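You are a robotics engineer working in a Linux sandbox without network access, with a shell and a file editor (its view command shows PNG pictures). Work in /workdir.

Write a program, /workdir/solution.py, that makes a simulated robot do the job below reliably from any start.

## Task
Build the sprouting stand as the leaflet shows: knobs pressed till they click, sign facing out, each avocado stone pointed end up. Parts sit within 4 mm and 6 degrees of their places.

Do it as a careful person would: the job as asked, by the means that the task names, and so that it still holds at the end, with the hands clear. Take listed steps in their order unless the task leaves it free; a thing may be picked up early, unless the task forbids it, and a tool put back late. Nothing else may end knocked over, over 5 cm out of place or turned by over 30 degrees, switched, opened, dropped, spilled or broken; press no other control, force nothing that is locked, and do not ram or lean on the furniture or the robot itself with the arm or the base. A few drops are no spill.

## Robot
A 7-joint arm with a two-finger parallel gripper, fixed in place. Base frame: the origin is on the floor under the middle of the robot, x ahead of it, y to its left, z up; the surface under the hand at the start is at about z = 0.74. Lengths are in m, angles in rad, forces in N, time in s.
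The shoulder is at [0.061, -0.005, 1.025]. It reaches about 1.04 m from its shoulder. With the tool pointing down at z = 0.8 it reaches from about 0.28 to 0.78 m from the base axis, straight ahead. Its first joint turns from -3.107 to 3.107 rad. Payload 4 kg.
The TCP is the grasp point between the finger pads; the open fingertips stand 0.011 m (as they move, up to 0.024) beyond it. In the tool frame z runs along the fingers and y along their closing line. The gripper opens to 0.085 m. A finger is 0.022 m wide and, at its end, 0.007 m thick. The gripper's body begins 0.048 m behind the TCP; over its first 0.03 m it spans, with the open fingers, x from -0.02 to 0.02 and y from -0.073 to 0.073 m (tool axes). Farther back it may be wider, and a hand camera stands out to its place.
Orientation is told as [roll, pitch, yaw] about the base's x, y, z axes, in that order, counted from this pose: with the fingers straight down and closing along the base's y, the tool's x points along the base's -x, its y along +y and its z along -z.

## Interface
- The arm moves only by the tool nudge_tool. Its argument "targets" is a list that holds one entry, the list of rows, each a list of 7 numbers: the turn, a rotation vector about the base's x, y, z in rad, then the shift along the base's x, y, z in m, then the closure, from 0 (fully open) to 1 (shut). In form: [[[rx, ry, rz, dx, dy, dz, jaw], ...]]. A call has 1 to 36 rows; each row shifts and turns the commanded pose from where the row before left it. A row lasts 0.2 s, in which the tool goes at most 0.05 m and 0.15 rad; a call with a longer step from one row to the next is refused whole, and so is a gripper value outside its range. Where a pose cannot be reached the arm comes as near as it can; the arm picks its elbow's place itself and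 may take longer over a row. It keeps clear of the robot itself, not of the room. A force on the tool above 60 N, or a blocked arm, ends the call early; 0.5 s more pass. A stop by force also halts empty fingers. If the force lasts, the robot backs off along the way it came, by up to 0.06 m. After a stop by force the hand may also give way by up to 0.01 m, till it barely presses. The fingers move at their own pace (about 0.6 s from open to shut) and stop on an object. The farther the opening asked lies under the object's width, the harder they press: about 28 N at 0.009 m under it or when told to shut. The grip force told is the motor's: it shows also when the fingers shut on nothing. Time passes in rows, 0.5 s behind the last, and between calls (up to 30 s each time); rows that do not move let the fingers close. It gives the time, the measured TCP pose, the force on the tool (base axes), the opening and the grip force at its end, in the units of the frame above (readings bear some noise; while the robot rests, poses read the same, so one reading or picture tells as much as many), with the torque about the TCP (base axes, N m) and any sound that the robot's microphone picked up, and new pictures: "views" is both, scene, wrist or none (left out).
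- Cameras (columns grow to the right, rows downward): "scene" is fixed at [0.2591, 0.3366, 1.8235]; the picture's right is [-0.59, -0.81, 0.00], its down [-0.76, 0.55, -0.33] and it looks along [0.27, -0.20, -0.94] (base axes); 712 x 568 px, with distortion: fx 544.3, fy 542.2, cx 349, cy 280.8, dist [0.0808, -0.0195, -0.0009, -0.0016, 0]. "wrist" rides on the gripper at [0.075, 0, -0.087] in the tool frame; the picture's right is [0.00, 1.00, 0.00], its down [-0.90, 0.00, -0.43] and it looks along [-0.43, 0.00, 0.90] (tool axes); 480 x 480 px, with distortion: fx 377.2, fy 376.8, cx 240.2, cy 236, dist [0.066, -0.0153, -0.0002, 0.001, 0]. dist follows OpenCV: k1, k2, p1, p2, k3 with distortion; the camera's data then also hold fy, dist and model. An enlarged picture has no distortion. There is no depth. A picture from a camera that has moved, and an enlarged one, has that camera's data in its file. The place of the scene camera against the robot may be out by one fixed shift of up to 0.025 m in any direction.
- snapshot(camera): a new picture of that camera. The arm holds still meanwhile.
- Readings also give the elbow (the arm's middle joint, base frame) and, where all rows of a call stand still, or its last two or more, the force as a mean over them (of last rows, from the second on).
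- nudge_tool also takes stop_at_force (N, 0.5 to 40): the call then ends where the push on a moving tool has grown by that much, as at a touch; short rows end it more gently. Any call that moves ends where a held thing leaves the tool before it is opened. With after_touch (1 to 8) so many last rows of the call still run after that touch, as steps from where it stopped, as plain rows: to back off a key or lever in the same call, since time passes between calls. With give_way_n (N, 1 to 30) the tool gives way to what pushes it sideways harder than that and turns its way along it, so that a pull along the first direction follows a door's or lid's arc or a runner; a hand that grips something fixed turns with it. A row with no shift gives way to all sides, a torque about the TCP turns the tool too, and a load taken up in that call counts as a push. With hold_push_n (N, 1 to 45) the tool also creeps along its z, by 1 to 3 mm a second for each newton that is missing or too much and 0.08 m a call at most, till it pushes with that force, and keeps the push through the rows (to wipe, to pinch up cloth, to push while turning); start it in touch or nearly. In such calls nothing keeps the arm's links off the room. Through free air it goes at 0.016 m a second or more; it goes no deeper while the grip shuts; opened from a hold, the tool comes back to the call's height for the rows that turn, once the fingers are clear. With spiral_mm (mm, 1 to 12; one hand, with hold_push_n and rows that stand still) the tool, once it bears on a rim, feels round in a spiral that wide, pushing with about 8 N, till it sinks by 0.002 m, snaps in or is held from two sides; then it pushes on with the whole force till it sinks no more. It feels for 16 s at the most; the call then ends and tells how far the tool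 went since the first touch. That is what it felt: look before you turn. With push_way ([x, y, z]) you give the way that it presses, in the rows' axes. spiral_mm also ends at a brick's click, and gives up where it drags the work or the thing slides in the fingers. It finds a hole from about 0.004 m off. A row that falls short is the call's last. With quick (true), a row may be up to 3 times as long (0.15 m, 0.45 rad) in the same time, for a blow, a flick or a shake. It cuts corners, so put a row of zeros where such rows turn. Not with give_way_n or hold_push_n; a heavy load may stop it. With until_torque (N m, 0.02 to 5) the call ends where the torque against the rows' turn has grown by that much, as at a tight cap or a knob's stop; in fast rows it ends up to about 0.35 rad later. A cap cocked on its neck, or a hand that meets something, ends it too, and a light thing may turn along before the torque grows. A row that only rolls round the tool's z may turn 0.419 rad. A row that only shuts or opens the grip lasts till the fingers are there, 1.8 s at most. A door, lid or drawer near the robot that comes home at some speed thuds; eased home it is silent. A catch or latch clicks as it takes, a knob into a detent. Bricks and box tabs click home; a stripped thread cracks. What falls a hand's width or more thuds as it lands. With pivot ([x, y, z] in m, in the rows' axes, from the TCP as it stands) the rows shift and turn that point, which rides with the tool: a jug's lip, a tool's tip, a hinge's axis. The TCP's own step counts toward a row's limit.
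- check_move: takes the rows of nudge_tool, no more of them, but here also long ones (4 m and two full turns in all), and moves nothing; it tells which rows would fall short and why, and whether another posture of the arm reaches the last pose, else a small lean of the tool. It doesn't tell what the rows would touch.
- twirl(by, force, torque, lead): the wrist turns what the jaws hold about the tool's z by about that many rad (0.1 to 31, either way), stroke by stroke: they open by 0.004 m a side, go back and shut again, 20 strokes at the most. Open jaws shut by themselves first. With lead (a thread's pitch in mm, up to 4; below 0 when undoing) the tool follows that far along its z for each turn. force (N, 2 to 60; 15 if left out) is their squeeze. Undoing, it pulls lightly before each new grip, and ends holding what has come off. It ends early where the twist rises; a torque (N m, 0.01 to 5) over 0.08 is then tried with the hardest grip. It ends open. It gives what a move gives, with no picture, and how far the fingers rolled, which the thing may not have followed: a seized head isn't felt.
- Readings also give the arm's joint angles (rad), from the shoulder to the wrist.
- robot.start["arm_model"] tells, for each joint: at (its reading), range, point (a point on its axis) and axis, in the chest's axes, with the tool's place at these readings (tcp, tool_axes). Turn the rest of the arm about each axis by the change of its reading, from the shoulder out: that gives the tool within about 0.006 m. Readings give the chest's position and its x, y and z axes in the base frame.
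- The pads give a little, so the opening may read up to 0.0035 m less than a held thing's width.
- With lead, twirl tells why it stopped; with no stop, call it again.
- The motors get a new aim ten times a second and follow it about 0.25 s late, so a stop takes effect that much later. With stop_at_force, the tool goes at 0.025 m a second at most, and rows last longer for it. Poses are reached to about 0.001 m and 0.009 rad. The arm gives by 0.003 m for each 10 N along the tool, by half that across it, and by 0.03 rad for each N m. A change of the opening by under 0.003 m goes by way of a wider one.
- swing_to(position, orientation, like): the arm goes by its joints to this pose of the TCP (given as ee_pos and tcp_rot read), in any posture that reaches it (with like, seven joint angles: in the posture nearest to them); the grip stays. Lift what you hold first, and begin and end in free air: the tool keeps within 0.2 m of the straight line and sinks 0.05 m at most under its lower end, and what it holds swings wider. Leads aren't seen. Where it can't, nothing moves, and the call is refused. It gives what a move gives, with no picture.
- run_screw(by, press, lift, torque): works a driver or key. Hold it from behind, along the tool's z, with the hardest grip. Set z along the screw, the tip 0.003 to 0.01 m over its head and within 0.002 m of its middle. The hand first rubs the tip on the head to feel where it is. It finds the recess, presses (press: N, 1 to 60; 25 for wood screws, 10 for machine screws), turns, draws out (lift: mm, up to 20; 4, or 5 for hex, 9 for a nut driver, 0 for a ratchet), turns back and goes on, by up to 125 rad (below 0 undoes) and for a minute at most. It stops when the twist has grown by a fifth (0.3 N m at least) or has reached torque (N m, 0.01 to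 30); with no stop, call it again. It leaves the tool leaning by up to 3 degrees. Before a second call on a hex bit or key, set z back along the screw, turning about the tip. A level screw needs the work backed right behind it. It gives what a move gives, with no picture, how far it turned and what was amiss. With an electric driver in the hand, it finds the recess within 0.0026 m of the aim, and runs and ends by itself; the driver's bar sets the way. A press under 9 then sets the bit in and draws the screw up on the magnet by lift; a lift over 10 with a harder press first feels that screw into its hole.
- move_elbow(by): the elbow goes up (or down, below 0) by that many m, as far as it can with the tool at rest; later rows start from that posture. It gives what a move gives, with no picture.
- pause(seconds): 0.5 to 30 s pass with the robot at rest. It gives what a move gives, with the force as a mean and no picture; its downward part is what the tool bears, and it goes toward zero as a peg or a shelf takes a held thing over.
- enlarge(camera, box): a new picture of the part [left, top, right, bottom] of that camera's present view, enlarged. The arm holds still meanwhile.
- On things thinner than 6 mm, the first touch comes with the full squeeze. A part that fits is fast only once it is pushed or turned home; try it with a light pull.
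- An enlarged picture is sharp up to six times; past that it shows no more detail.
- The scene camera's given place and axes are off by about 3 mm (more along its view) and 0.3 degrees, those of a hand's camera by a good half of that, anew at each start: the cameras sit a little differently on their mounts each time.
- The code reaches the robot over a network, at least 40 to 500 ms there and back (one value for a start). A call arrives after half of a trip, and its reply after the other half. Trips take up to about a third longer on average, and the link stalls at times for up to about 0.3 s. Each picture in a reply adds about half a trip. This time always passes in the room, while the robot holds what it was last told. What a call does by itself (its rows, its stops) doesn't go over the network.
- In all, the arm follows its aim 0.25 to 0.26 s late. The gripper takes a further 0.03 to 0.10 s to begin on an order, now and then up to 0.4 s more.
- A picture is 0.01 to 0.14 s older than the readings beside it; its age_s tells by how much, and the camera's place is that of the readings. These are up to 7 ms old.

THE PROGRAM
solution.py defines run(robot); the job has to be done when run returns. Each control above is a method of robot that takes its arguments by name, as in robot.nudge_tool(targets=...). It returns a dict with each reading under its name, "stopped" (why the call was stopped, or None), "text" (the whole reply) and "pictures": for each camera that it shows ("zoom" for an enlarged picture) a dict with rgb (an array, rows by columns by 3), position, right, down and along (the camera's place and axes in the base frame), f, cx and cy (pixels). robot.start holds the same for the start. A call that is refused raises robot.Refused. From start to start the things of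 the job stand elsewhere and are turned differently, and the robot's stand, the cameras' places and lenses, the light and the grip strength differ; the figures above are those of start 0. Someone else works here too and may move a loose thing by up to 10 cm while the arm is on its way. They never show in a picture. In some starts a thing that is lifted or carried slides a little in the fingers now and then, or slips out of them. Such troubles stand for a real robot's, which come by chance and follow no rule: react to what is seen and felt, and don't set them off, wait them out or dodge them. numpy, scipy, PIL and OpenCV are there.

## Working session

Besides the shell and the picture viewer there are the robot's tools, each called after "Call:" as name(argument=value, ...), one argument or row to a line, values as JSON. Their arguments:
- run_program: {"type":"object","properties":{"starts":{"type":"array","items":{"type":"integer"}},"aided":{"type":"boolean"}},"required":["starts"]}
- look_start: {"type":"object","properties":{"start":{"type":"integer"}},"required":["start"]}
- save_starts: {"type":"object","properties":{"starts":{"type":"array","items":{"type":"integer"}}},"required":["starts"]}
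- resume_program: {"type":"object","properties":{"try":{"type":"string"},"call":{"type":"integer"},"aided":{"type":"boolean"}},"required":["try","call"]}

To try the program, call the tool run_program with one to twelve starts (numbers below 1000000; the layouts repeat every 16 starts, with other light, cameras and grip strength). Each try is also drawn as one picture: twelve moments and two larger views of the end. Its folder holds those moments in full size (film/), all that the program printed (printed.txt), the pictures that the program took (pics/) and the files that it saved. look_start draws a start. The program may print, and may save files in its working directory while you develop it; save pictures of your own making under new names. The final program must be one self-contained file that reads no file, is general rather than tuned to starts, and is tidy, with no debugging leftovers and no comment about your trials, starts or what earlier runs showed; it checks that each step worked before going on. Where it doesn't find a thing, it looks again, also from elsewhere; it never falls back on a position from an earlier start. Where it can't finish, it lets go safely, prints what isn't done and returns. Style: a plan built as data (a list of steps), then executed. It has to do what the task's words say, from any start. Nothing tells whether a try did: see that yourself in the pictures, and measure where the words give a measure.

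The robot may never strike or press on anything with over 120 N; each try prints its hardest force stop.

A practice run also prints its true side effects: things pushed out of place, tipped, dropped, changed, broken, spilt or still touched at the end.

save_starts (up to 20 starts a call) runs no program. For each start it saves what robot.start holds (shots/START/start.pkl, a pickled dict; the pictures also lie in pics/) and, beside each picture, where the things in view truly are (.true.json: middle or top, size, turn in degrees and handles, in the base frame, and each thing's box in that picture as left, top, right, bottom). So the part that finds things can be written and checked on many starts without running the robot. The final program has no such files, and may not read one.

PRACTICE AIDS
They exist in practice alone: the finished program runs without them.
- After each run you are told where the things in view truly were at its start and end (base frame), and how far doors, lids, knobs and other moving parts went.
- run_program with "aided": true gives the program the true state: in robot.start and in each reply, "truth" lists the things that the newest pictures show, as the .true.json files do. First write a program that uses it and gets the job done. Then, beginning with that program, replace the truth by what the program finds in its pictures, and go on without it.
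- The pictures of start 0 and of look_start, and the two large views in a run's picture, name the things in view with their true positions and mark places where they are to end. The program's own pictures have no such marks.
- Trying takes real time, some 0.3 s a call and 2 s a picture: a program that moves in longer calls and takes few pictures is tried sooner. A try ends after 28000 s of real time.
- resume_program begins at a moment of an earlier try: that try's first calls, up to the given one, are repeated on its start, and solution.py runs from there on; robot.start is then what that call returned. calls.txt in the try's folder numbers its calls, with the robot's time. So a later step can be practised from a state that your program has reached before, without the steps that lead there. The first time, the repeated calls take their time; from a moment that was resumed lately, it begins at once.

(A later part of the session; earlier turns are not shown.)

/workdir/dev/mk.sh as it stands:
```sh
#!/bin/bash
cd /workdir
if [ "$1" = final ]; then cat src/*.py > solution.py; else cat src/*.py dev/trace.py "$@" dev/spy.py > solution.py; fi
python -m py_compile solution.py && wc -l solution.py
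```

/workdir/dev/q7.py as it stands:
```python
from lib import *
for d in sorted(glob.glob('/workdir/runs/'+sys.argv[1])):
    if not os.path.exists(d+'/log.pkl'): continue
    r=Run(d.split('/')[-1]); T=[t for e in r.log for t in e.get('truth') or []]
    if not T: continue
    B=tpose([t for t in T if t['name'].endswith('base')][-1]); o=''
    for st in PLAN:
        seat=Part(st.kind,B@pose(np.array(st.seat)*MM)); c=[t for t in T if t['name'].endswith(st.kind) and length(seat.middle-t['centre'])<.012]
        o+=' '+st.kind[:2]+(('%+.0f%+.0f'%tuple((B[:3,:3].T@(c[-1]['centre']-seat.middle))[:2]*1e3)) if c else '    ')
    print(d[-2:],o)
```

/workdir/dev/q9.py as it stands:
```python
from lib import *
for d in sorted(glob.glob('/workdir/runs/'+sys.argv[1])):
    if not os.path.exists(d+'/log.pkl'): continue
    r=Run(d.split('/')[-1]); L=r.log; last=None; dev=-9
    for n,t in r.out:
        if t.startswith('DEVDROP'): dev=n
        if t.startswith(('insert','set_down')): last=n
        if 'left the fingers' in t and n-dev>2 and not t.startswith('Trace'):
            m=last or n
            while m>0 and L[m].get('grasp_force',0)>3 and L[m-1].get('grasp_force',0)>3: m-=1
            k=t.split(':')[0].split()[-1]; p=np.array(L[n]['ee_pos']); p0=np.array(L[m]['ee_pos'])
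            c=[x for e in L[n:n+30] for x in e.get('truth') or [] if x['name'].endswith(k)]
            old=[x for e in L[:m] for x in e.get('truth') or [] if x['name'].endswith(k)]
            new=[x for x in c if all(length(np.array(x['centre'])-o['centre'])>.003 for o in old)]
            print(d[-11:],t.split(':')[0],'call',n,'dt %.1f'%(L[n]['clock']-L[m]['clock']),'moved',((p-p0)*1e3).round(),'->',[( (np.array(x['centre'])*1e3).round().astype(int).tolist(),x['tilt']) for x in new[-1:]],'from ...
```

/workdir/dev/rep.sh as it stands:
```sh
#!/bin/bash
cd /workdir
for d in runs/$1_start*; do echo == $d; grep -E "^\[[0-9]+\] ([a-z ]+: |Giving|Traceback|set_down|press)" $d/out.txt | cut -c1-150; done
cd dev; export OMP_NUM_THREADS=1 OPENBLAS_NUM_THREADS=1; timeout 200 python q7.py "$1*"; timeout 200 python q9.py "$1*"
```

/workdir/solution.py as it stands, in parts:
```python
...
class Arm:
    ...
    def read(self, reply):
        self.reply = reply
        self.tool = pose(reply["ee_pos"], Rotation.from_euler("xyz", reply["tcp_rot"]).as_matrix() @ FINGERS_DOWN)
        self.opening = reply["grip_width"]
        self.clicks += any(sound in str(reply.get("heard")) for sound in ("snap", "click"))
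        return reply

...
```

```bash
cd /workdir; dev/mk.sh; python -c "import ast;ast.parse(open('solution.py').read())"; grep -n "deck" runs/028_start105/out.txt | head -20
```

```text
2083 solution.py
15:[38]    search deck 0 0.51@706,175,758t12 0.14@735,172,758t1 0.11@719,177,749t4 0.11@705,174,749t1 0.08@706,186,758t2 2.8s
16:[38] examine deck(706.3,175.0,757.6 y95.9 t12.0) True
17:[43]    support deck(705.7,175.3,757.4 y95.9 t12.1) 0.60
18:[43]    support deck(705.7,175.3,757.4 y95.9 t12.1) 0.60
78:[121] work_on deck
79:[121] pick_up Move(1.1 deck(705.7,175.3,757.4 y95.9 t12.1) w58 lean0)
80:[124]    support deck(705.2,175.2,758.0 y96.3 t14.5) 0.08
81:[124]    support deck(705.6,175.7,757.4 y95.9 t13.0) 0.07
82:[124]    support deck(707.7,175.2,757.5 y95.8 t11.9) 0.05
83:[124]    support deck(703.8,175.2,758.2 y95.7 t9.9) 0.05
84:[124]    support deck(705.6,177.4,757.5 y95.9 t10.3) 0.07
85:[124]    support deck(705.5,173.2,757.4 y96.1 t10.1) 0.08
86:[124]    search deck 0 0.54@676,186,753t15 0.12@686,119,742t3 0.10@643,239,746t2 0.09@678,163,756t2 1.1s
87:[124]    support deck(676.4,185.8,753.2 y96.8 t15.1) 0.57
88:[124]    support deck(686.6,118.9,740.3 y116.0 t4.2) 0.16
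89:[124]   relocate deck(705.7,175.3,757.4 y95.9 t12.1) [v124] [] -> True deck(676.4,185.8,753.2 y96.8 t15.1) 1.5s
90:[124] work_on deck
91:[124] pick_up Move(1.1 deck(676.4,185.8,753.2 y96.8 t15.1) w58 lean0r8x0)
92:[128]    support deck(676.8,186.0,753.1 y96.8 t15.1) 0.57
93:[128]   relocate deck(676.4,185.8,753.2 y96.8 t15.1) [v128] [] -> True deck(676.8,186.0,753.1 y96.8 t15.1) 0.1s
```

Call:
run_program(
  starts=[127,136,137,138,139,140,141,142,143,144,145,146],
  aided=true,
)

```text
start 127: the program ran to its end; ended at 1007 s after 515 calls; force stops 0; side effects: none; picture: runs/031_start127/film.png
truly, at the start (base frame, m): slotted oak base middle [0.571, 0.227, 0.755], turned -89.0 degrees; end board middle [0.53, 0.542, 0.79], turned 5.0 degrees; end board middle [0.58, 0.546, 0.79], turned 5.0 degrees; chalk sign middle [0.478, 0.538, 0.774], turned -85.0 degrees; holed deck middle [0.685, 0.225, 0.758], turned -90.0 degrees; clear beaker middle [0.324, -0.036, 0.786], turned 89.0 degrees; sprouting collar middle [0.519, -0.032, 0.75], turned 109.0 degrees; avocado stone middle [0.41, 0.375, 0.763], turned 153.0 degrees; clear beaker middle [0.656, 0.018, 0.786], turned 145.0 degrees; sprouting collar middle [0.408, 0.209, 0.75], turned -174.0 degrees; avocado stone middle [0.637, 0.422, 0.767], turned -82.0 degrees; clear beaker middle [0.669, -0.061, 0.786], turned 179.0 degrees; sprouting collar middle [0.738, -0.074, 0.75], turned -79.0 degrees; avocado stone middle [0.778, 0.561, 0.763], turned -179.0 degrees; wooden knob middle [0.459, 0.082, 0.75], turned -152.0 degrees; wooden knob middle [0.482, 0.166, 0.75], turned 72.0 degrees
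truly, at the end (base frame, m): slotted oak base middle [0.571, 0.227, 0.755], turned -89.0 degrees; end board middle [0.577, 0.347, 0.797], turned 91.0 degrees; end board middle [0.581, 0.107, 0.797], turned 91.0 degrees; chalk sign middle [0.531, 0.226, 0.781], turned -88.0 degrees; holed deck middle [0.578, 0.227, 0.826], turned 91.0 degrees; clear beaker middle [0.58, 0.155, 0.816], turned -180.0 degrees; sprouting collar middle [0.578, 0.297, 0.864], turned -41.0 degrees; avocado stone middle [0.58, 0.227, 0.881], turned -13.0 degrees; clear beaker middle [0.579, 0.226, 0.816], turned -19.0 degrees; sprouting collar middle [0.58, 0.155, 0.864], turned -82.0 degrees; avocado stone middle [0.578, 0.297, 0.881], turned -81.0 degrees; clear beaker middle [0.577, 0.298, 0.816], turned 30.0 degrees; sprouting collar middle [0.58, 0.227, 0.864], turned 132.0 degrees; avocado stone middle [0.58, 0.155, 0.881], turned 106.0 degrees; wooden knob middle [0.581, 0.107, 0.841], turned 44.0 degrees; wooden knob middle [0.577, 0.347, 0.841], turned 178.0 degrees
The stand is built. 217 MB

start 136: the program ran to its end; ended at 763 s after 416 calls; force stops 0; side effects: none; picture: runs/031_start136/film.png
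truly, at the start (base frame, m): slotted oak base middle [0.56, 0.287, 0.755], turned -91.0 degrees; end board middle [0.472, 0.62, 0.79], turned 13.0 degrees; end board middle [0.521, 0.631, 0.79], turned 13.0 degrees; chalk sign middle [0.421, 0.608, 0.774], turned -77.0 degrees; holed deck middle [0.714, 0.239, 0.752], turned -98.0 degrees; clear beaker middle [0.533, 0.053, 0.786], turned -179.0 degrees; sprouting collar middle [0.461, 0.0, 0.75], turned 108.0 degrees; avocado stone middle [0.484, 0.486, 0.767], turned -94.0 degrees; clear beaker middle [0.632, 0.024, 0.786], turned 115.0 degrees; sprouting collar middle [0.658, -0.062, 0.75], turned 28.0 degrees; avocado stone middle [0.55, 0.481, 0.767], turned -94.0 degrees; clear beaker middle [0.459, 0.109, 0.786], turned 0.0 degrees; sprouting collar middle [0.76, -0.079, 0.75], turned 32.0 degrees; avocado stone middle [0.632, 0.59, 0.763], turned -49.0 degrees; wooden knob middle [0.447, 0.281, 0.75], turned -70.0 degrees; wooden knob middle [0.47, 0.164, 0.75], turned -163.0 degrees
truly, at the end (base frame, m): slotted oak base middle [0.56, 0.287, 0.755], turned -91.0 degrees; end board middle [0.57, 0.407, 0.797], turned 89.0 degrees; end board middle [0.566, 0.167, 0.797], turned 89.0 degrees; chalk sign middle [0.519, 0.288, 0.781], turned -91.0 degrees; holed deck middle [0.568, 0.288, 0.826], turned 89.0 degrees; clear beaker middle [0.569, 0.359, 0.816], turned 60.0 degrees; sprouting collar middle [0.565, 0.216, 0.864], turned 167.0 degrees; avocado stone middle [0.568, 0.288, 0.881], turned -20.0 degrees; clear beaker middle [0.567, 0.288, 0.816], turned -172.0 degrees; sprouting collar middle [0.568, 0.288, 0.864], turned 87.0 degrees; avocado stone middle [0.57, 0.36, 0.881], turned 41.0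 degrees; clear beaker middle [0.566, 0.215, 0.816], turned -136.0 degrees; sprouting collar middle [0.57, 0.36, 0.864], turned 133.0 degrees; avocado stone middle [0.565, 0.216, 0.881], turned 13.0 degrees; wooden knob middle [0.57, 0.407, 0.841], turned 139.0 degrees; wooden knob middle [0.566, 0.167, 0.841], turned 121.0 degrees
The stand is built. 219 MB

start 137: the program ran to its end; ended at 731 s after 427 calls; force stops 0; side effects: none; picture: runs/031_start137/film.png
truly, at the start (base frame, m): slotted oak base middle [0.435, 0.129, 0.755], turned -8.0 degrees; end board middle [0.6, 0.487, 0.79], turned 5.0 degrees; end board middle [0.65, 0.492, 0.79], turned 5.0 degrees; chalk sign middle [0.549, 0.482, 0.774], turned -85.0 degrees; holed deck middle [0.706, 0.176, 0.757], turned -84.0 degrees; clear beaker middle [0.318, -0.081, 0.786], turned 179.0 degrees; sprouting collar middle [0.682, -0.079, 0.75], turned 12.0 degrees; avocado stone middle [0.331, 0.362, 0.763], turned 60.0 degrees; clear beaker middle [0.673, -0.166, 0.786], turned 57.0 degrees; sprouting collar middle [0.477, -0.029, 0.75], turned -115.0 degrees; avocado stone middle [0.541, 0.311, 0.767], turned -121.0 degrees; clear beaker middle [0.377, -0.009, 0.786], turned -168.0 degrees; sprouting collar middle [0.875, -0.115, 0.75], turned 115.0 degrees; avocado stone middle [0.725, 0.451, 0.763], turned -82.0 degrees; wooden knob middle [0.607, -0.073, 0.75], turned -37.0 degrees; wooden knob middle [0.375, -0.065, 0.75], turned 0.0 degrees
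truly, at the end (base frame, m): slotted oak base middle [0.435, 0.129, 0.755], turned -8.0 degrees; end board middle [0.318, 0.154, 0.797], turned 172.0 degrees; end board middle [0.555, 0.119, 0.797], turned 172.0 degrees; chalk sign middle [0.43, 0.088, 0.781], turned -8.0 degrees; holed deck middle [0.437, 0.137, 0.826], turned -9.0 degrees; clear beaker middle [0.508, 0.126, 0.816], turned -41.0 degrees; sprouting collar middle [0.436, 0.137, 0.864], turned 124.0 degrees; avocado stone middle [0.436, 0.137, 0.881], turned -158.0 degrees; clear beaker middle [0.437, 0.137, 0.816], turned 93.0 degrees; sprouting collar middle [0.366, 0.147, 0.864], turned -49.0 degrees; avocado stone middle [0.366, 0.147, 0.881], turned -25.0 degrees; clear beaker middle [0.365, 0.147, 0.816], turned -117.0 degrees; sprouting collar middle [0.508, 0.127, 0.864], turned 46.0 degrees; avocado stone middle [0.508, 0.127, 0.881], turned -150.0 degrees; wooden knob middle [0.318, 0.154, 0.841], turned -2.0 degrees; wooden knob middle [0.555, 0.119, 0.841], turned 37.0 degrees
The stand is built. 222 MB

start 138: the program ran to its end; ended at 756 s after 413 calls; force stops 0; side effects: none; picture: runs/031_start138/film.png
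truly, at the start (base frame, m): slotted oak base middle [0.541, 0.239, 0.755], turned -90.0 degrees; end board middle [0.469, 0.579, 0.79], turned -3.0 degrees; end board middle [0.519, 0.576, 0.79], turned -3.0 degrees; chalk sign middle [0.417, 0.582, 0.774], turned -93.0 degrees; holed deck middle [0.674, 0.236, 0.758], turned 90.0 degrees; clear beaker middle [0.723, 0.037, 0.786], turned 55.0 degrees; sprouting collar middle [0.835, -0.052, 0.75], turned 112.0 degrees; avocado stone middle [0.388, 0.42, 0.763], turned 159.0 degrees; clear beaker middle [0.591, -0.096, 0.786], turned -32.0 degrees; sprouting collar middle [0.404, 0.171, 0.75], turned -71.0 degrees; avocado stone middle [0.57, 0.43, 0.767], turned -90.0 degrees; clear beaker middle [0.569, 0.0, 0.786], turned -31.0 degrees; sprouting collar middle [0.701, -0.075, 0.75], turned 72.0 degrees; avocado stone middle [0.723, 0.491, 0.763], turned 160.0 degrees; wooden knob middle [0.445, 0.311, 0.75], turned 87.0 degrees; wooden knob middle [0.398, -0.013, 0.75], turned -127.0 degrees
truly, at the end (base frame, m): slotted oak base middle [0.541, 0.239, 0.755], turned -90.0 degrees; end board middle [0.549, 0.359, 0.797], turned 91.0 degrees; end board middle [0.55, 0.119, 0.797], turned 90.0 degrees; chalk sign middle [0.501, 0.239, 0.781], turned -90.0 degrees; holed deck middle [0.549, 0.239, 0.826], turned -90.0 degrees; clear beaker middle [0.549, 0.167, 0.816], turned -140.0 degrees; sprouting collar middle [0.549, 0.167, 0.864], turned -22.0 degrees; avocado stone middle [0.549, 0.239, 0.881], turned -111.0 degrees; clear beaker middle [0.549, 0.238, 0.816], turned -32.0 degrees; sprouting collar middle [0.549, 0.311, 0.864], turned -22.0 degrees; avocado stone middle [0.549, 0.31, 0.881], turned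 75.0 degrees; clear beaker middle [0.549, 0.31, 0.816], turned 119.0 degrees; sprouting collar middle [0.549, 0.239, 0.864], turned -77.0 degrees; avocado stone middle [0.548, 0.167, 0.881], turned -143.0 degrees; wooden knob middle [0.549, 0.359, 0.841], turned -167.0 degrees; wooden knob middle [0.55, 0.119, 0.841], turned -81.0 degrees
The stand is built. 218 MB

start 139: the program ran to its end; ended at 819 s after 415 calls; force stops 0; side effects: none; picture: runs/031_start139/film.png
truly, at the start (base frame, m): slotted oak base middle [0.429, 0.197, 0.755], turned -16.0 degrees; end board middle [0.47, 0.581, 0.79], turned 23.0 degrees; end board middle [0.516, 0.601, 0.79], turned 23.0 degrees; chalk sign middle [0.422, 0.56, 0.774], turned -67.0 degrees; holed deck middle [0.68, 0.241, 0.758], turned -85.0 degrees; clear beaker middle [0.874, -0.087, 0.786], turned 74.0 degrees; sprouting collar middle [0.481, -0.042, 0.75], turned -98.0 degrees; avocado stone middle [0.341, 0.389, 0.763], turned 57.0 degrees; clear beaker middle [0.635, 0.036, 0.786], turned -81.0 degrees; sprouting collar middle [0.606, -0.101, 0.75], turned -58.0 degrees; avocado stone middle [0.6, 0.421, 0.767], turned -92.0 degrees; clear beaker middle [0.57, 0.04, 0.786], turned 87.0 degrees; sprouting collar middle [0.716, -0.04, 0.75], turned -57.0 degrees; avocado stone middle [0.698, 0.548, 0.763], turned -47.0 degrees; wooden knob middle [0.404, 0.009, 0.75], turned -174.0 degrees; wooden knob middle [0.452, 0.043, 0.75], turned 156.0 degrees
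truly, at the end (base frame, m): slotted oak base middle [0.429, 0.197, 0.755], turned -16.0 degrees; end board middle [0.315, 0.236, 0.797], turned -15.0 degrees; end board middle [0.546, 0.172, 0.797], turned -16.0 degrees; chalk sign middle [0.417, 0.157, 0.781], turned -16.0 degrees; holed deck middle [0.43, 0.204, 0.826], turned 165.0 degrees; clear beaker middle [0.499, 0.185, 0.816], turned 59.0 degrees; sprouting collar middle [0.362, 0.223, 0.864], turned -39.0 degrees; avocado stone middle [0.431, 0.205, 0.881], turned 86.0 degrees; clear beaker middle [0.361, 0.223, 0.816], turned 53.0 degrees; sprouting collar middle [0.499, 0.185, 0.864], turned 165.0 degrees; avocado stone middle [0.362, 0.223, 0.881], turned -137.0 degrees; clear beaker middle [0.43, 0.205, 0.816], turned -169.0 degrees; sprouting collar middle [0.431, 0.205, 0.864], turned -12.0 degrees; avocado stone middle [0.499, 0.185, 0.881], turned -122.0 degrees; wooden knob middle [0.546, 0.172, 0.841], turned -115.0 degrees; wooden knob middle [0.315, 0.236, 0.841], turned -115.0 degrees
The stand is built. 221 MB

start 140: the program ran to its end; ended at 694 s after 399 calls; force stops 0; side effects: none; picture: runs/031_start140/film.png
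truly, at the start (base frame, m): slotted oak base middle [0.417, 0.181, 0.755], turned 14.0 degrees; end board middle [0.467, 0.554, 0.79], turned -18.0 degrees; end board middle [0.515, 0.539, 0.79], turned -18.0 degrees; chalk sign middle [0.418, 0.57, 0.774], turned -108.0 degrees; holed deck middle [0.689, 0.303, 0.757], turned -104.0 degrees; clear beaker middle [0.54, -0.061, 0.786], turned 66.0 degrees; sprouting collar middle [0.717, -0.124, 0.75], turned -64.0 degrees; avocado stone middle [0.452, 0.423, 0.767], turned -88.0 degrees; clear beaker middle [0.524, 0.328, 0.786], turned 137.0 degrees; sprouting collar middle [0.671, -0.034, 0.75], turned -100.0 degrees; avocado stone middle [0.518, 0.425, 0.767], turned -88.0 degrees; clear beaker middle [0.522, 0.034, 0.786], turned 61.0 degrees; sprouting collar middle [0.867, -0.069, 0.75], turned 126.0 degrees; avocado stone middle [0.627, 0.576, 0.763], turned 70.0 degrees; wooden knob middle [0.399, -0.027, 0.75], turned -35.0 degrees; wooden knob middle [0.441, 0.04, 0.75], turned -95.0 degrees
truly, at the end (base frame, m): slotted oak base middle [0.417, 0.181, 0.755], turned 14.0 degrees; end board middle [0.298, 0.16, 0.797], turned -166.0 degrees; end board middle [0.531, 0.218, 0.797], turned 14.0 degrees; chalk sign middle [0.427, 0.142, 0.781], turned 14.0 degrees; holed deck middle [0.415, 0.189, 0.826], turned -166.0 degrees; clear beaker middle [0.415, 0.189, 0.816], turned 65.0 degrees; sprouting collar middle [0.415, 0.188, 0.864], turned -4.0 degrees; avocado stone middle [0.415, 0.188, 0.881], turned -88.0 degrees; clear beaker middle [0.485, 0.207, 0.816], turned -178.0 degrees; sprouting collar middle [0.345, 0.172, 0.864], turned -11.0 degrees; avocado stone middle [0.345, 0.172, 0.881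], turned 0.0 degrees; clear beaker middle [0.345, 0.172, 0.816], turned 137.0 degrees; sprouting collar middle [0.486, 0.207, 0.864], turned 80.0 degrees; avocado stone middle [0.486, 0.207, 0.881], turned -6.0 degrees; wooden knob middle [0.531, 0.218, 0.841], turned 84.0 degrees; wooden knob middle [0.298, 0.16, 0.841], turned -51.0 degrees
The stand is built. 225 MB

start 141: the program ran to its end; ended at 1453 s after 513 calls; force stops 0; side effects: none; picture: runs/031_start141/film.png
truly, at the start (base frame, m): slotted oak base middle [0.48, 0.119, 0.755], turned -33.0 degrees; end board middle [0.56, 0.486, 0.79], turned -22.0 degrees; end board middle [0.606, 0.467, 0.79], turned -22.0 degrees; chalk sign middle [0.512, 0.506, 0.774], turned -112.0 degrees; holed deck middle [0.7, 0.12, 0.758], turned -90.0 degrees; clear beaker middle [0.38, -0.147, 0.786], turned -75.0 degrees; sprouting collar middle [0.552, -0.061, 0.75], turned -84.0 degrees; avocado stone middle [0.434, 0.357, 0.767], turned -85.0 degrees; clear beaker middle [0.636, -0.076, 0.786], turned 68.0 degrees; sprouting collar middle [0.682, -0.205, 0.75], turned 126.0 degrees; avocado stone middle [0.499, 0.362, 0.767], turned -85.0 degrees; clear beaker middle [0.716, -0.107, 0.786], turned -90.0 degrees; sprouting collar middle [0.775, -0.194, 0.75], turned 37.0 degrees; avocado stone middle [0.665, 0.304, 0.763], turned 152.0 degrees; wooden knob middle [0.477, -0.154, 0.75], turned 108.0 degrees; wooden knob middle [0.603, -0.146, 0.75], turned 35.0 degrees
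truly, at the end (base frame, m): slotted oak base middle [0.48, 0.119, 0.755], turned -33.0 degrees; end board middle [0.558, 0.479, 0.796], turned -22.0 degrees; end board middle [0.606, 0.467, 0.79], turned -22.0 degrees; chalk sign middle [0.512, 0.506, 0.774], turned -112.0 degrees; holed deck middle [0.7, 0.12, 0.758], turned -90.0 degrees; clear beaker middle [0.38, -0.147, 0.786], turned -75.0 degrees; sprouting collar middle [0.552, -0.061, 0.75], turned -84.0 degrees; avocado stone middle [0.434, 0.357, 0.767], turned -85.0 degrees; clear beaker middle [0.636, -0.076, 0.786], turned 68.0 degrees; avocado stone middle [0.499, 0.362, 0.767], turned -85.0 degrees; clear beaker middle [0.716, -0.107, 0.786], turned -90.0 degrees; sprouting collar middle [0.775, -0.194, 0.75], turned 37.0 degrees; avocado stone middle [0.665, 0.304, 0.763], turned 152.0 degrees; wooden knob middle [0.477, -0.154, 0.75], turned 108.0 degrees; wooden knob middle [0.603, -0.146, 0.75], turned 35.0 degrees; deck rest middle [0.7, 0.12, 0.747], turned -90.0 degrees
Not done: left end board, right end board, sign, deck, left knob, right knob, middle beaker, left beaker, right beaker, middle collar, left collar, right collar, middle stone, left stone, right stone 280 MB

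start 142: the program ran to its end; ended at 1068 s after 550 calls; force stops 0; side effects: none; picture: runs/031_start142/film.png
truly, at the start (base frame, m): slotted oak base middle [0.55, 0.225, 0.755], turned -90.0 degrees; end board middle [0.554, 0.568, 0.79], turned -3.0 degrees; end board middle [0.604, 0.565, 0.79], turned -3.0 degrees; chalk sign middle [0.502, 0.571, 0.774], turned -93.0 degrees; holed deck middle [0.682, 0.226, 0.758], turned -92.0 degrees; clear beaker middle [0.775, -0.091, 0.786], turned -104.0 degrees; sprouting collar middle [0.397, 0.219, 0.75], turned -79.0 degrees; avocado stone middle [0.423, 0.407, 0.763], turned -17.0 degrees; clear beaker middle [0.409, 0.069, 0.786], turned 137.0 degrees; sprouting collar middle [0.729, 0.025, 0.75], turned -57.0 degrees; avocado stone middle [0.57, 0.426, 0.767], turned -101.0 degrees; clear beaker middle [0.394, -0.03, 0.786], turned -113.0 degrees; sprouting collar middle [0.584, -0.036, 0.75], turned 15.0 degrees; avocado stone middle [0.682, 0.517, 0.763], turned 133.0 degrees; wooden knob middle [0.405, 0.336, 0.75], turned -126.0 degrees; wooden knob middle [0.691, -0.135, 0.75], turned -93.0 degrees
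truly, at the end (base frame, m): slotted oak base middle [0.55, 0.225, 0.755], turned -90.0 degrees; end board middle [0.558, 0.345, 0.797], turned 90.0 degrees; end board middle [0.558, 0.105, 0.797], turned 90.0 degrees; chalk sign middle [0.509, 0.226, 0.781], turned -90.0 degrees; holed deck middle [0.559, 0.226, 0.826], turned 90.0 degrees; clear beaker middle [0.558, 0.153, 0.816], turned -58.0 degrees; sprouting collar middle [0.558, 0.154, 0.864], turned -18.0 degrees; avocado stone middle [0.558, 0.227, 0.881], turned -48.0 degrees; clear beaker middle [0.559, 0.226, 0.816], turned -74.0 degrees; sprouting collar middle [0.559, 0.227, 0.864], turned 137.0 degrees; avocado stone middle [0.559, 0.298, 0.881], turned 35.0 degrees; clear beaker middle [0.558, 0.297, 0.816], turned 52.0 degrees; sprouting collar middle [0.559, 0.298, 0.864], turned -135.0 degrees; avocado stone middle [0.558, 0.154, 0.881], turned 148.0 degrees; wooden knob middle [0.558, 0.105, 0.841], turned -21.0 degrees; wooden knob middle [0.558, 0.345, 0.841], turned 42.0 degrees
The stand is built. 223 MB

start 143: the program ran to its end; ended at 976 s after 510 calls; force stops 0; side effects: none; picture: runs/031_start143/film.png
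truly, at the start (base frame, m): slotted oak base middle [0.571, 0.227, 0.755], turned -89.0 degrees; end board middle [0.53, 0.542, 0.79], turned 5.0 degrees; end board middle [0.58, 0.546, 0.79], turned 5.0 degrees; chalk sign middle [0.478, 0.538, 0.774], turned -85.0 degrees; holed deck middle [0.685, 0.225, 0.758], turned -90.0 degrees; clear beaker middle [0.324, -0.036, 0.786], turned 89.0 degrees; sprouting collar middle [0.519, -0.032, 0.75], turned 109.0 degrees; avocado stone middle [0.41, 0.375, 0.763], turned 153.0 degrees; clear beaker middle [0.656, 0.018, 0.786], turned 145.0 degrees; sprouting collar middle [0.408, 0.209, 0.75], turned -174.0 degrees; avocado stone middle [0.637, 0.422, 0.767], turned -82.0 degrees; clear beaker middle [0.669, -0.061, 0.786], turned 179.0 degrees; sprouting collar middle [0.738, -0.074, 0.75], turned -79.0 degrees; avocado stone middle [0.778, 0.561, 0.763], turned -179.0 degrees; wooden knob middle [0.459, 0.082, 0.75], turned -152.0 degrees; wooden knob middle [0.482, 0.166, 0.75], turned 72.0 degrees
truly, at the end (base frame, m): slotted oak base middle [0.571, 0.227, 0.755], turned -89.0 degrees; end board middle [0.577, 0.347, 0.797], turned 91.0 degrees; end board middle [0.581, 0.107, 0.797], turned 91.0 degrees; chalk sign middle [0.531, 0.226, 0.781], turned -89.0 degrees; holed deck middle [0.579, 0.228, 0.826], turned 91.0 degrees; clear beaker middle [0.58, 0.156, 0.816], turned 135.0 degrees; sprouting collar middle [0.578, 0.3, 0.864], turned -41.0 degrees; avocado stone middle [0.58, 0.157, 0.881], turned -92.0 degrees; clear beaker middle [0.58, 0.228, 0.816], turned -64.0 degrees; sprouting collar middle [0.58, 0.157, 0.864], turned -98.0 degrees; avocado stone middle [0.58, 0.229, 0.881], turned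 -95.0 degrees; clear beaker middle [0.578, 0.3, 0.816], turned -15.0 degrees; sprouting collar middle [0.58, 0.229, 0.864], turned 133.0 degrees; avocado stone middle [0.578, 0.3, 0.881], turned 138.0 degrees; wooden knob middle [0.581, 0.107, 0.841], turned -16.0 degrees; wooden knob middle [0.577, 0.347, 0.841], turned 133.0 degrees
The stand is built. 217 MB

start 144: the program ran to its end; ended at 731 s after 396 calls; force stops 0; side effects: none; picture: runs/031_start144/film.png
truly, at the start (base frame, m): slotted oak base middle [0.396, 0.079, 0.755], turned -1.0 degrees; end board middle [0.606, 0.478, 0.79], turned 0.0 degrees; end board middle [0.656, 0.478, 0.79], turned 0.0 degrees; chalk sign middle [0.554, 0.478, 0.774], turned -90.0 degrees; holed deck middle [0.611, 0.192, 0.751], turned -86.0 degrees; clear beaker middle [0.475, -0.039, 0.786], turned -83.0 degrees; sprouting collar middle [0.554, -0.099, 0.75], turned -90.0 degrees; avocado stone middle [0.5, 0.378, 0.767], turned -92.0 degrees; clear beaker middle [0.571, -0.029, 0.786], turned -94.0 degrees; sprouting collar middle [0.651, -0.145, 0.75], turned -63.0 degrees; avocado stone middle [0.566, 0.376, 0.767], turned -92.0 degrees; clear beaker middle [0.7, -0.039, 0.786], turned 88.0 degrees; sprouting collar middle [0.78, -0.144, 0.75], turned 32.0 degrees; avocado stone middle [0.715, 0.371, 0.763], turned -7.0 degrees; wooden knob middle [0.338, -0.044, 0.75], turned -61.0 degrees; wooden knob middle [0.478, 0.268, 0.75], turned -72.0 degrees
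truly, at the end (base frame, m): slotted oak base middle [0.396, 0.079, 0.755], turned -1.0 degrees; end board middle [0.276, 0.09, 0.797], turned 179.0 degrees; end board middle [0.516, 0.085, 0.797], turned 179.0 degrees; chalk sign middle [0.394, 0.039, 0.781], turned -1.0 degrees; holed deck middle [0.396, 0.088, 0.826], turned -1.0 degrees; clear beaker middle [0.469, 0.086, 0.816], turned -10.0 degrees; sprouting collar middle [0.325, 0.09, 0.864], turned -16.0 degrees; avocado stone middle [0.397, 0.089, 0.881], turned -33.0 degrees; clear beaker middle [0.396, 0.089, 0.816], turned -50.0 degrees; sprouting collar middle [0.397, 0.089, 0.864], turned -64.0 degrees; avocado stone middle [0.325, 0.09, 0.881], turned -33.0 degrees; clear beaker middle [0.324, 0.09, 0.816], turned 162.0 degrees; sprouting collar middle [0.47, 0.085, 0.864], turned 0.0 degrees; avocado stone middle [0.47, 0.085, 0.881], turned -54.0 degrees; wooden knob middle [0.516, 0.085, 0.841], turned 57.0 degrees; wooden knob middle [0.276, 0.09, 0.841], turned 32.0 degrees
The stand is built. 219 MB

start 145: the program ran to its end; ended at 825 s after 462 calls; force stops 0; side effects: none; picture: runs/031_start145/film.png
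truly, at the start (base frame, m): slotted oak base middle [0.467, 0.156, 0.755], turned -167.0 degrees; end board middle [0.608, 0.428, 0.79], turned -2.0 degrees; end board middle [0.658, 0.426, 0.79], turned -2.0 degrees; chalk sign middle [0.556, 0.429, 0.774], turned -92.0 degrees; holed deck middle [0.735, 0.128, 0.758], turned -89.0 degrees; clear beaker middle [0.384, -0.034, 0.786], turned 111.0 degrees; sprouting collar middle [0.592, -0.139, 0.75], turned -88.0 degrees; avocado stone middle [0.47, 0.306, 0.763], turned -53.0 degrees; clear beaker middle [0.599, -0.031, 0.786], turned -57.0 degrees; sprouting collar middle [0.741, -0.199, 0.75], turned -167.0 degrees; avocado stone middle [0.629, 0.321, 0.767], turned -86.0 degrees; clear beaker middle [0.702, -0.084, 0.786], turned 14.0 degrees; sprouting collar middle [0.884, -0.178, 0.75], turned -32.0 degrees; avocado stone middle [0.747, 0.392, 0.763], turned -84.0 degrees; wooden knob middle [0.508, -0.017, 0.75], turned 116.0 degrees; wooden knob middle [0.451, 0.013, 0.75], turned -98.0 degrees
truly, at the end (base frame, m): slotted oak base middle [0.467, 0.156, 0.755], turned -167.0 degrees; end board middle [0.586, 0.175, 0.797], turned 13.0 degrees; chalk sign middle [0.458, 0.195, 0.781], turned -167.0 degrees; holed deck middle [0.469, 0.147, 0.826], turned 13.0 degrees; clear beaker middle [0.401, 0.13, 0.816], turned -161.0 degrees; sprouting collar middle [0.469, 0.147, 0.864], turned 45.0 degrees; avocado stone middle [0.469, 0.147, 0.881], turned 35.0 degrees; clear beaker middle [0.468, 0.147, 0.816], turned 31.0 degrees; sprouting collar middle [0.539, 0.162, 0.864], turned -79.0 degrees; avocado stone middle [0.539, 0.162, 0.881], turned -103.0 degrees; clear beaker middle [0.539, 0.163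, 0.816], turned 102.0 degrees; sprouting collar middle [0.401, 0.129, 0.864], turned -65.0 degrees; avocado stone middle [0.401, 0.129, 0.881], turned -131.0 degrees; wooden knob middle [0.586, 0.175, 0.841], turned 144.0 degrees; wooden knob middle [0.352, 0.12, 0.841], turned 19.0 degrees; stone rack middle [0.629, 0.322, 0.746], turned -86.0 degrees
The stand is built. 217 MB

start 146: the program ran to its end; ended at 856 s after 455 calls; force stops 0; side effects: none; picture: runs/031_start146/film.png
truly, at the start (base frame, m): slotted oak base middle [0.553, 0.292, 0.755], turned -92.0 degrees; end board middle [0.459, 0.61, 0.79], turned -33.0 degrees; end board middle [0.501, 0.583, 0.79], turned -33.0 degrees; chalk sign middle [0.415, 0.639, 0.774], turned -123.0 degrees; holed deck middle [0.677, 0.287, 0.758], turned -95.0 degrees; clear beaker middle [0.329, 0.155, 0.786], turned 172.0 degrees; sprouting collar middle [0.404, 0.273, 0.75], turned -6.0 degrees; avocado stone middle [0.394, 0.46, 0.763], turned 6.0 degrees; clear beaker middle [0.708, 0.082, 0.786], turned -72.0 degrees; sprouting collar middle [0.604, 0.066, 0.75], turned -13.0 degrees; avocado stone middle [0.57, 0.48, 0.767], turned -90.0 degrees; clear beaker middle [0.437, 0.068, 0.786], turned 130.0 degrees; sprouting collar middle [0.598, -0.029, 0.75], turned 75.0 degrees; avocado stone middle [0.699, 0.597, 0.763], turned -2.0 degrees; wooden knob middle [0.42, 0.394, 0.75], turned -136.0 degrees; wooden knob middle [0.513, 0.07, 0.75], turned -174.0 degrees
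truly, at the end (base frame, m): slotted oak base middle [0.553, 0.292, 0.755], turned -92.0 degrees; end board middle [0.566, 0.411, 0.797], turned -92.0 degrees; end board middle [0.557, 0.171, 0.797], turned -92.0 degrees; chalk sign middle [0.512, 0.294, 0.781], turned -91.0 degrees; holed deck middle [0.561, 0.291, 0.826], turned -92.0 degrees; clear beaker middle [0.563, 0.363, 0.816], turned -55.0 degrees; sprouting collar middle [0.558, 0.221, 0.864], turned 162.0 degrees; avocado stone middle [0.56, 0.291, 0.881], turned 138.0 degrees; clear beaker middle [0.558, 0.22, 0.816], turned 107.0 degrees; sprouting collar middle [0.56, 0.291, 0.864], turned 180.0 degrees; avocado stone middle [0.563, 0.364, 0.881], turned 57.0 degrees; clear beaker middle [0.56, 0.291, 0.816], turned -67.0 degrees; sprouting collar middle [0.563, 0.364, 0.864], turned -77.0 degrees; avocado stone middle [0.558, 0.221, 0.881], turned 56.0 degrees; wooden knob middle [0.566, 0.411, 0.841], turned -18.0 degrees; wooden knob middle [0.557, 0.171, 0.841], turned -85.0 degrees
The stand is built. 215 MB
```

```bash
cd /workdir; dev/rep.sh 031 2>&1 | head -90; grep -v support runs/031_start141/out.txt | cut -c1-200 | head -120
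```

```text
== runs/031_start127
[340] middle stone: the part left the fingers
[384] middle stone: the part left the fingers
== runs/031_start136
== runs/031_start137
== runs/031_start138
== runs/031_start139
== runs/031_start140
== runs/031_start141
[67] left end board: the part left the fingers
[165] left end board: a board is nowhere to be seen
[277] left end board: a board is nowhere to be seen
[398] left end board: a board is nowhere to be seen
[511] left end board: a board is nowhere to be seen
[511] Giving up: too many attempts
== runs/031_start142
[338] middle stone: the part left the fingers
== runs/031_start143
[339] middle stone: the fingers did not get hold of the stone
== runs/031_start144
== runs/031_start145
[141] deck: the part left the fingers
== runs/031_start146
[100] sign: found no way to take hold of it
27  bo+0+0 bo+0-0 si+0+1 de+0-1 kn+0+0 kn+0-0 be+1-0 be+1-1 be+0-0 co+0+1 co+2+0 co+0-0 st+0+1 st+2+0 st+0-0
36  bo-0-0 bo-0+0 si-0+0 de-1-0 kn-0-0 kn-0+0 be-1-1 be-0-0 be-0-1 co-1-0 co-1+1 co-1-2 st-1-0 st-1+1 st-1-2
37  bo+1+0 bo+0-1 si+1+0 de+1+0 kn+1+0 kn+0-1 be+1+0 be+0+0 be+1-1 co-0+0 co+1+0 co+1+0 st-0+0 st+1+0 st+1+0
38  bo+0+0 bo+0+1 si+0+1 de+0+0 kn+0+0 kn+0+1 be+1-0 be+1-0 be-0+0 co+0+0 co+0+0 co-0+0 st+0+0 st+1-0 st-0-1
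39  bo-0-2 bo-1+0 si-1-0 de-1-1 kn-0-2 kn-1+0 be-1-0 be-1-2 be-1-0 co-0+0 co+0-1 co-1-0 st-0+0 st+0-1 st-1-0
40  bo-1+0 bo-0+0 si+0+1 de-0+0 kn-1+0 kn-0+0 be-0+0 be-0+1 be+0+1 co-0-1 co-0+1 co+1+1 st-0-1 st-0+1 st+1+1
41  bo     bo     si     de     kn     kn     be     be     be     co     co     co     st     st     st    
42  bo+0+0 bo+0-0 si-1+0 de-1+1 kn+0+0 kn+0-0 be-1+1 be+0-0 be+0+0 co-2+1 co-1+1 co-1+0 st-2+0 st-1+1 st-1+0
43  bo+0+0 bo+0-0 si+0+1 de-1+0 kn+0+0 kn+0-0 be-1+1 be-1+0 be-1-0 co-2+1 co-1+0 co-2-0 st-2+1 st-1+0 st-2-0
44  bo-0+1 bo-0+0 si-1+1 de-0+1 kn-0+1 kn-0+0 be-0+2 be-0+2 be+1+0 co+1+2 co+1+2 co+2-1 st+1+2 st+1+2 st+2-1
45  bo-0+0 bo+0+1 si-0+1 de+0+1 kn-0+0 kn+0+1 be+1+1 be+0+1 be-2+2 co+0+1 co+0+2 co-2+3 st+0+1 st+0+2 st-2+3
46  bo+1+1 bo+1+0 si-1+0 de+1+0 kn+1+1 kn+1+0 be+1-1 be+1-0 be-0-0 co+1-1 co-0-1 co-1-1 st+1-1 st-0-1 st-1-1
31_start127 middle stone call 340 dt 34.7 moved [  1. 166.  40.] -> [] from [409. 210. 764.]
31_start127 middle stone call 384 dt 118.4 moved [  2. 167.  41.] -> [] from [409. 210. 764.]
31_start141 left end board call 67 dt 7.4 moved [ -6. -41. 112.] -> [([558, 479, 796], 17)] from [560. 487. 810.]
31_start142 middle stone call 338 dt 35.5 moved [ 24. 189.  38.] -> [] from [398. 220. 765.]
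31_start145 deck call 141 dt 3.6 moved [-73.  15. 108.] -> [([707, 138, 758], 0)] from [736. 127. 770.]
[24]    search base 0 0.48@482,121,755t0 3.6s
[40] find_all [v3 v5 v7..] # True []
[40]    search deck 0 0.54@700,121,759t0 0.14@713,200,743t1 0.09@712,122,749t3 0.08@706,215,757t5 2.2s
[40] examine deck(700.4,120.7,759.2 y90.1 t0.4) True
[48]    search rack 0 0.35@558,487,749t0 5.9s
[48]    search sign 0 0.21@573,-410,774t0 0.17@950,-351,774t0 0.16@952,-274,774t0 0.15@561,-412,774t0 0.15@597,-415,774t0 0.6s
[48] examine sign(511.7,505.5,774.3 y-112.2 t0.0) True
[55]   read_sign sign(511.7,505.6,774.3 y-112.2 t0.0) [v52 v55] -> 0.87  0.0s
[55]    search board 0 0.49@606,467,790t0 0.46@559,486,790t0 0.16@506,500,790t0 3.3s
[55]    search collar 0 0.51@775,-194,750t0 0.47@683,-205,750t0 0.43@553,-61,750t0 0.13@820,-361,750t0 0.13@902,115,750t0 0.9s
[55]    search stone 0 0.58@433,358,768t0 0.53@665,304,765t0 0.53@499,363,769t0 0.20@774,93,772t0 0.16@773,-21,770t0 1.1s
[55]    search knob 0 0.59@603,-145,751t0 0.50@477,-154,751t0 0.15@889,-395,751t0 0.12@923,250,751t0 0.11@787,-351,751t0 0.4s
[55]    search beaker 0 0.45@636,-76,786t0 0.43@715,-107,786t0 0.41@380,-147,786t0 0.20@607,-373,786t0 0.14@487,-330,786t0 1.4s
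[55] work_on left end board
[55] pick_up Move(0.2 board(559.4,486.2,790.3 y-21.5 t0.0) w55.8 lean-5)
[58]   relocate board(559.4,486.2,790.3 y-21.5 t0.0) [v58] [] -> True board(559.9,486.0,790.3 y-20.5 t0.0) 0.0s
[64] insert left end board [-120.    8.   12.]
[67] left end board: the part left the fingers
[67] free_hand 
[69] survey [board(383.4,190.8,797.3 y-32.9 t0.0) board(383.4,190.8,806.3 y-32.9 t0.0) board(383.4,190.8,815.3 y-32.9 t0.0)..]
[96] review [v75 v77 v79..]
[96]   relocate base(479.9,119.0,755.3 y-32.9 t0.0) [v75 v77 v79..] -> True base(480.2,119.5,755.3 y-32.8 t0.0) 0.2s
[96] find_all [v75 v77 v79..] # False [board(383.4,190.8,797.3 y-32.9 t0.0) board(383.4,190.8,806.3 y-32.9 t0.0) board(383.4,190.8,815.3 y-32.9 t0.0)..]
[96]    search board 0 0.22@558,485,790t0 0.16@550,461,790t0 3.0s
[96]    search board 1 0.33@600,470,812t2 0.23@562,483,787t3 0.19@577,486,769t92 0.19@520,458,810t5 0.16@498,498,801t1 10.9s
[96]    search board 2 0.24@610,452,779t88 0.24@523,457,779t162 0.22@597,474,793t164 0.19@507,513,780t86 0.19@582,448,798t35 67.6s
[96] examine board(383.6,191.1,806.5 y-32.9 t1.1) False
[104]    search board 0  0.0s
[104]    search board 1  0.1s
[104]    search board 2 0.02@366,166,791t34 0.7s
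[104] examine board(600.0,469.6,811.7 y158.3 t2.0) False
[112]    search board 0  0.8s
[112]    search board 1 0.34@600,471,796t1 0.24@597,459,759t85 0.17@569,498,777t89 0.16@569,486,783t3 2.8s
[112]    search board 2 0.23@614,485,767t129 0.22@589,484,778t90 0.20@583,464,765t84 0.19@583,480,797t125 0.11@594,471,782t53 8.7s
[112] examine board(560.0,487.1,794.0 y-20.3 t2.5) False
[118]    search board 0 0.20@554,468,790t0 1.0s
[118]    search board 1 0.25@561,488,798t2 0.18@594,454,798t0 0.18@583,459,759t86 0.16@538,470,775t91 0.12@574,465,797t1 2.6s
[118]    search board 2 0.18@570,456,790t90 0.16@596,472,783t55 0.16@543,488,767t90 0.15@582,475,767t125 0.15@562,460,765t91 8.2s
[118] examine board(586.5,61.2,798.3 y-34.3 t1.6) False
[126]    search board 0  0.9s
[126]    search board 1 0.10@577,94,778t81 0.09@587,69,800t2 0.06@563,81,771t88 2.1s
[126]    search board 2 0.19@560,83,774t99 0.11@593,87,782t88 4.9s
[151]    search board 0 0.18@559,484,790t0 3.8s
[151]    search board 1 0.26@558,482,797t4 0.13@591,466,758t89 14.3s
[151]    search board 2 0.24@497,495,782t91 0.23@593,473,793t33 0.16@592,499,789t36 0.15@587,466,765t91 0.14@535,501,781t88 78.5s
[151] examine board(496.9,495.3,781.9 y-21.5 t90.9) False
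[158]    search board 0  1.0s
[158]    search board 1 0.20@530,486,756t91 0.16@523,500,777t91 0.16@522,474,799t2 0.14@529,464,800t2 0.13@530,478,772t89 2.4s
[158]    search board 2 0.27@511,507,751t89 0.20@520,466,798t91 0.19@530,477,782t126 0.16@527,506,770t68 0.14@531,501,781t53 7.4s
[158] examine board(592.6,473.0,792.6 y-21.3 t33.3) False
[165]    search board 0 0.19@561,480,790t0 0.9s
[165]    search board 1 0.30@599,468,798t4 0.26@613,466,783t1 0.25@563,480,786t2 0.12@568,488,775t87 2.7s
[165]    search board 2 0.28@620,461,791t35 0.23@587,478,778t145 0.21@560,474,780t144 0.20@607,481,769t91 0.20@592,462,776t90 8.2s
[165] work_on left end board
[165] left end board: a board is nowhere to be seen
[165] free_hand 
[167] survey [board(383.7,191.3,797.3 y-32.8 t0.0) board(383.7,191.3,806.3 y-32.8 t0.0) board(383.7,191.3,815.3 y-32.8 t0.0)..]
[193] review [v172 v174 v176..]
[193]   relocate base(480.2,119.5,755.3 y-32.8 t0.0) [v172 v174 v176..] -> True base(480.4,119.7,755.3 y-32.9 t0.0) 0.3s
[193] find_all [v172 v174 v176..] # False [board(383.7,191.3,797.3 y-32.8 t0.0) board(383.7,191.3,806.3 y-32.8 t0.0) board(383.7,191.3,815.3 y-32.8 t0.0)..]
[193]    search board 0 0.28@561,484,790t0 0.26@762,-25,790t0 0.14@783,238,790t0 5.0s
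[193]    search board 1 0.32@601,471,812t3 0.32@523,472,759t89 0.31@542,368,746t97 0.26@563,484,784t1 0.19@578,486,756t89 22.6s
[193]    search board 2 0.29@541,367,754t88 0.28@523,457,780t158 0.28@617,472,780t90 0.25@561,465,779t160 0.24@764,45,776t94 131.3s
[193] examine board(384.5,192.0,806.2 y-32.9 t1.1) False
[201]    search board 0  0.0s
[201]    search board 1  0.1s
[201]    search board 2 0.09@409,219,781t88 0.04@363,163,791t36 0.8s
[201] examine board(600.9,470.9,811.5 y158.2 t3.4) False
[210]    search board 0  0.9s
[210]    search board 1 0.36@598,468,797t1 0.27@589,441,758t96 0.23@611,466,781t1 0.21@569,486,782t4 2.5s
[210]    search board 2 0.27@592,469,779t140 0.26@583,464,765t83 0.16@594,487,773t91 7.5s
[210] examine board(522.8,472.1,758.5 y62.9 t89.2) False
[218]    search board 0 0.19@554,469,790t0 0.14@553,487,790t0 1.2s
[218]    search board 1 0.25@554,469,797t0 0.20@531,499,759t88 0.14@545,473,772t89 2.9s
[218]    search board 2 0.17@538,480,784t92 0.16@543,495,773t73 0.14@550,488,790t91 0.14@555,452,783t92 8.9s
[218] examine board(541.7,367.6,745.6 y-60.8 t96.7) False
[224]    search board 0 0.14@550,382,790t0 0.09@573,401,790t0 0.08@537,363,790t0 0.07@561,372,790t0 0.05@558,355,790t0 1.1s
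[224]    search board 1 0.25@559,388,747t91 0.15@534,383,787t1 0.13@530,359,757t89 2.4s
[224]    search board 2 0.30@543,367,752t89 0.23@543,367,760t88 0.22@542,375,766t89 0.15@542,383,760t70 5.8s
[249]    search board 0 0.22@561,485,790t0 0.11@552,460,790t0 5.1s
[249]    search board 1 0.31@541,362,751t89 0.28@558,481,797t5 0.16@569,488,785t2 0.15@562,369,747t90 19.0s
[249]    search board 2 0.29@503,511,782t90 0.28@538,483,767t73 0.28@597,509,775t142 0.26@542,367,745t95 0.22@593,473,792t33 129.4s
[249] examine board(503.3,510.8,782.3 y-22.4 t90.3) False
[257]    search board 0  1.2s
[257]    search board 1 0.22@533,501,756t89 0.18@501,496,783t1 0.13@529,495,777t92 0.11@534,483,799t2 0.11@535,481,774t90 2.5s
[257]    search board 2 0.23@532,482,773t146 0.17@499,499,781t20 0.17@532,480,788t113 0.12@529,501,762t89 6.6s
[257] examine board(558.1,480.8,796.7 y158.6 t5.0) False
[264]    search board 0 0.19@564,488,790t0 0.11@549,479,790t0 1.0s
[264]    search board 1 0.20@585,465,758t91 0.17@558,515,758t95 0.15@532,478,775t92 0.14@564,483,800t0 2.5s
[264]    search board 2 0.25@590,473,792t38 0.20@569,489,768t92 0.18@536,463,795t89 0.14@557,469,782t92 7.5s
[264] examine board(592.9,473.1,792.2 y-21.7 t33.4) False
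[271]    search board 0 0.21@563,491,790t0 1.0s
[271]    search board 1 0.29@563,487,784t4 0.20@577,481,756t91 0.19@592,455,777t88 0.13@583,476,760t91 2.5s
[271]    search board 2 0.23@589,475,775t142 0.23@588,444,758t108 0.22@614,465,786t18 0.16@568,477,784t53 0.13@559,492,798t88 7.3s
[271] examine board(586.7,61.1,810.7 y-34.1 t2.0) False
[277]    search board 0  0.8s
[277]    search board 1 0.13@575,46,773t86 0.12@612,69,814t1 0.10@603,49,801t3 2.2s
[277]    search board 2 0.15@579,35,780t90 0.14@601,91,782t94 0.10@588,46,781t91 4.8s
[277] work_on left end board
[277] left end board: a board is nowhere to be seen
[277] free_hand 
[279] survey [board(383.9,191.5,797.3 y-32.9 t0.0) board(383.9,191.5,806.3 y-32.9 t0.0) board(383.9,191.5,815.3 y-32.9 t0.0)..]
[304] review [v283 v285 v287..]
[304]   relocate base(480.4,119.7,755.3 y-32.9 t0.0) [v283 v285 v287..] -> True base(480.0,119.5,755.3 y-32.9 t0.0) 0.2s
[304] find_all [v283 v285 v287..] # False [board(383.9,191.5,797.3 y-32.9 t0.0) board(383.9,191.5,806.3 y-32.9 t0.0) board(383.9,191.5,815.3 y-32.9 t0.0)..]
[304]    search board 0 0.26@560,485,790t0 3.6s
[304]    search board 1 0.30@599,467,811t3 0.27@542,368,744t94 0.24@557,480,794t7 0.17@578,486,758t90 0.11@578,486,767t92 15.8s
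[304]    search board 2 0.34@551,467,812t159 0.28@522,462,799t18 0.27@541,367,749t88 0.27@611,460,792t162 0.21@765,44,776t90 113.1s
[304] examine board(383.7,191.9,805.2 y-33.0 t2.9) False
[312]    search board 0  0.0s
[312]    search board 1  0.1s
[312]    search board 2 0.10@350,203,779t90 0.04@410,220,780t91 0.8s
[312] examine board(551.0,466.7,812.0 y157.5 t159.4) False
[321]    search board 0 0.24@565,488,790t0 0.10@549,467,790t0 1.1s
[321]    search board 1 0.24@556,486,798t2 0.21@582,472,761t88 0.21@567,486,786t4 0.15@563,473,773t87 0.15@541,481,814t0 2.6s
[321]    search board 2 0.19@556,483,780t89 0.19@582,472,770t75 0.18@565,466,768t86 0.18@535,470,797t92 0.13@568,478,798t19 8.7s
[321] examine board(599.4,467.4,810.5 y-22.4 t2.5) False
[332]    search board 0 0.20@563,494,790t0 1.0s
[332]    search board 1 0.26@612,465,782t1 0.20@570,487,784t3 0.18@597,471,797t3 0.14@569,480,774t88 0.09@582,467,757t93 2.6s
[332]    search board 2 0.20@572,460,765t88 0.18@570,459,791t90 0.16@589,470,778t143 0.15@601,456,774t91 8.2s
```

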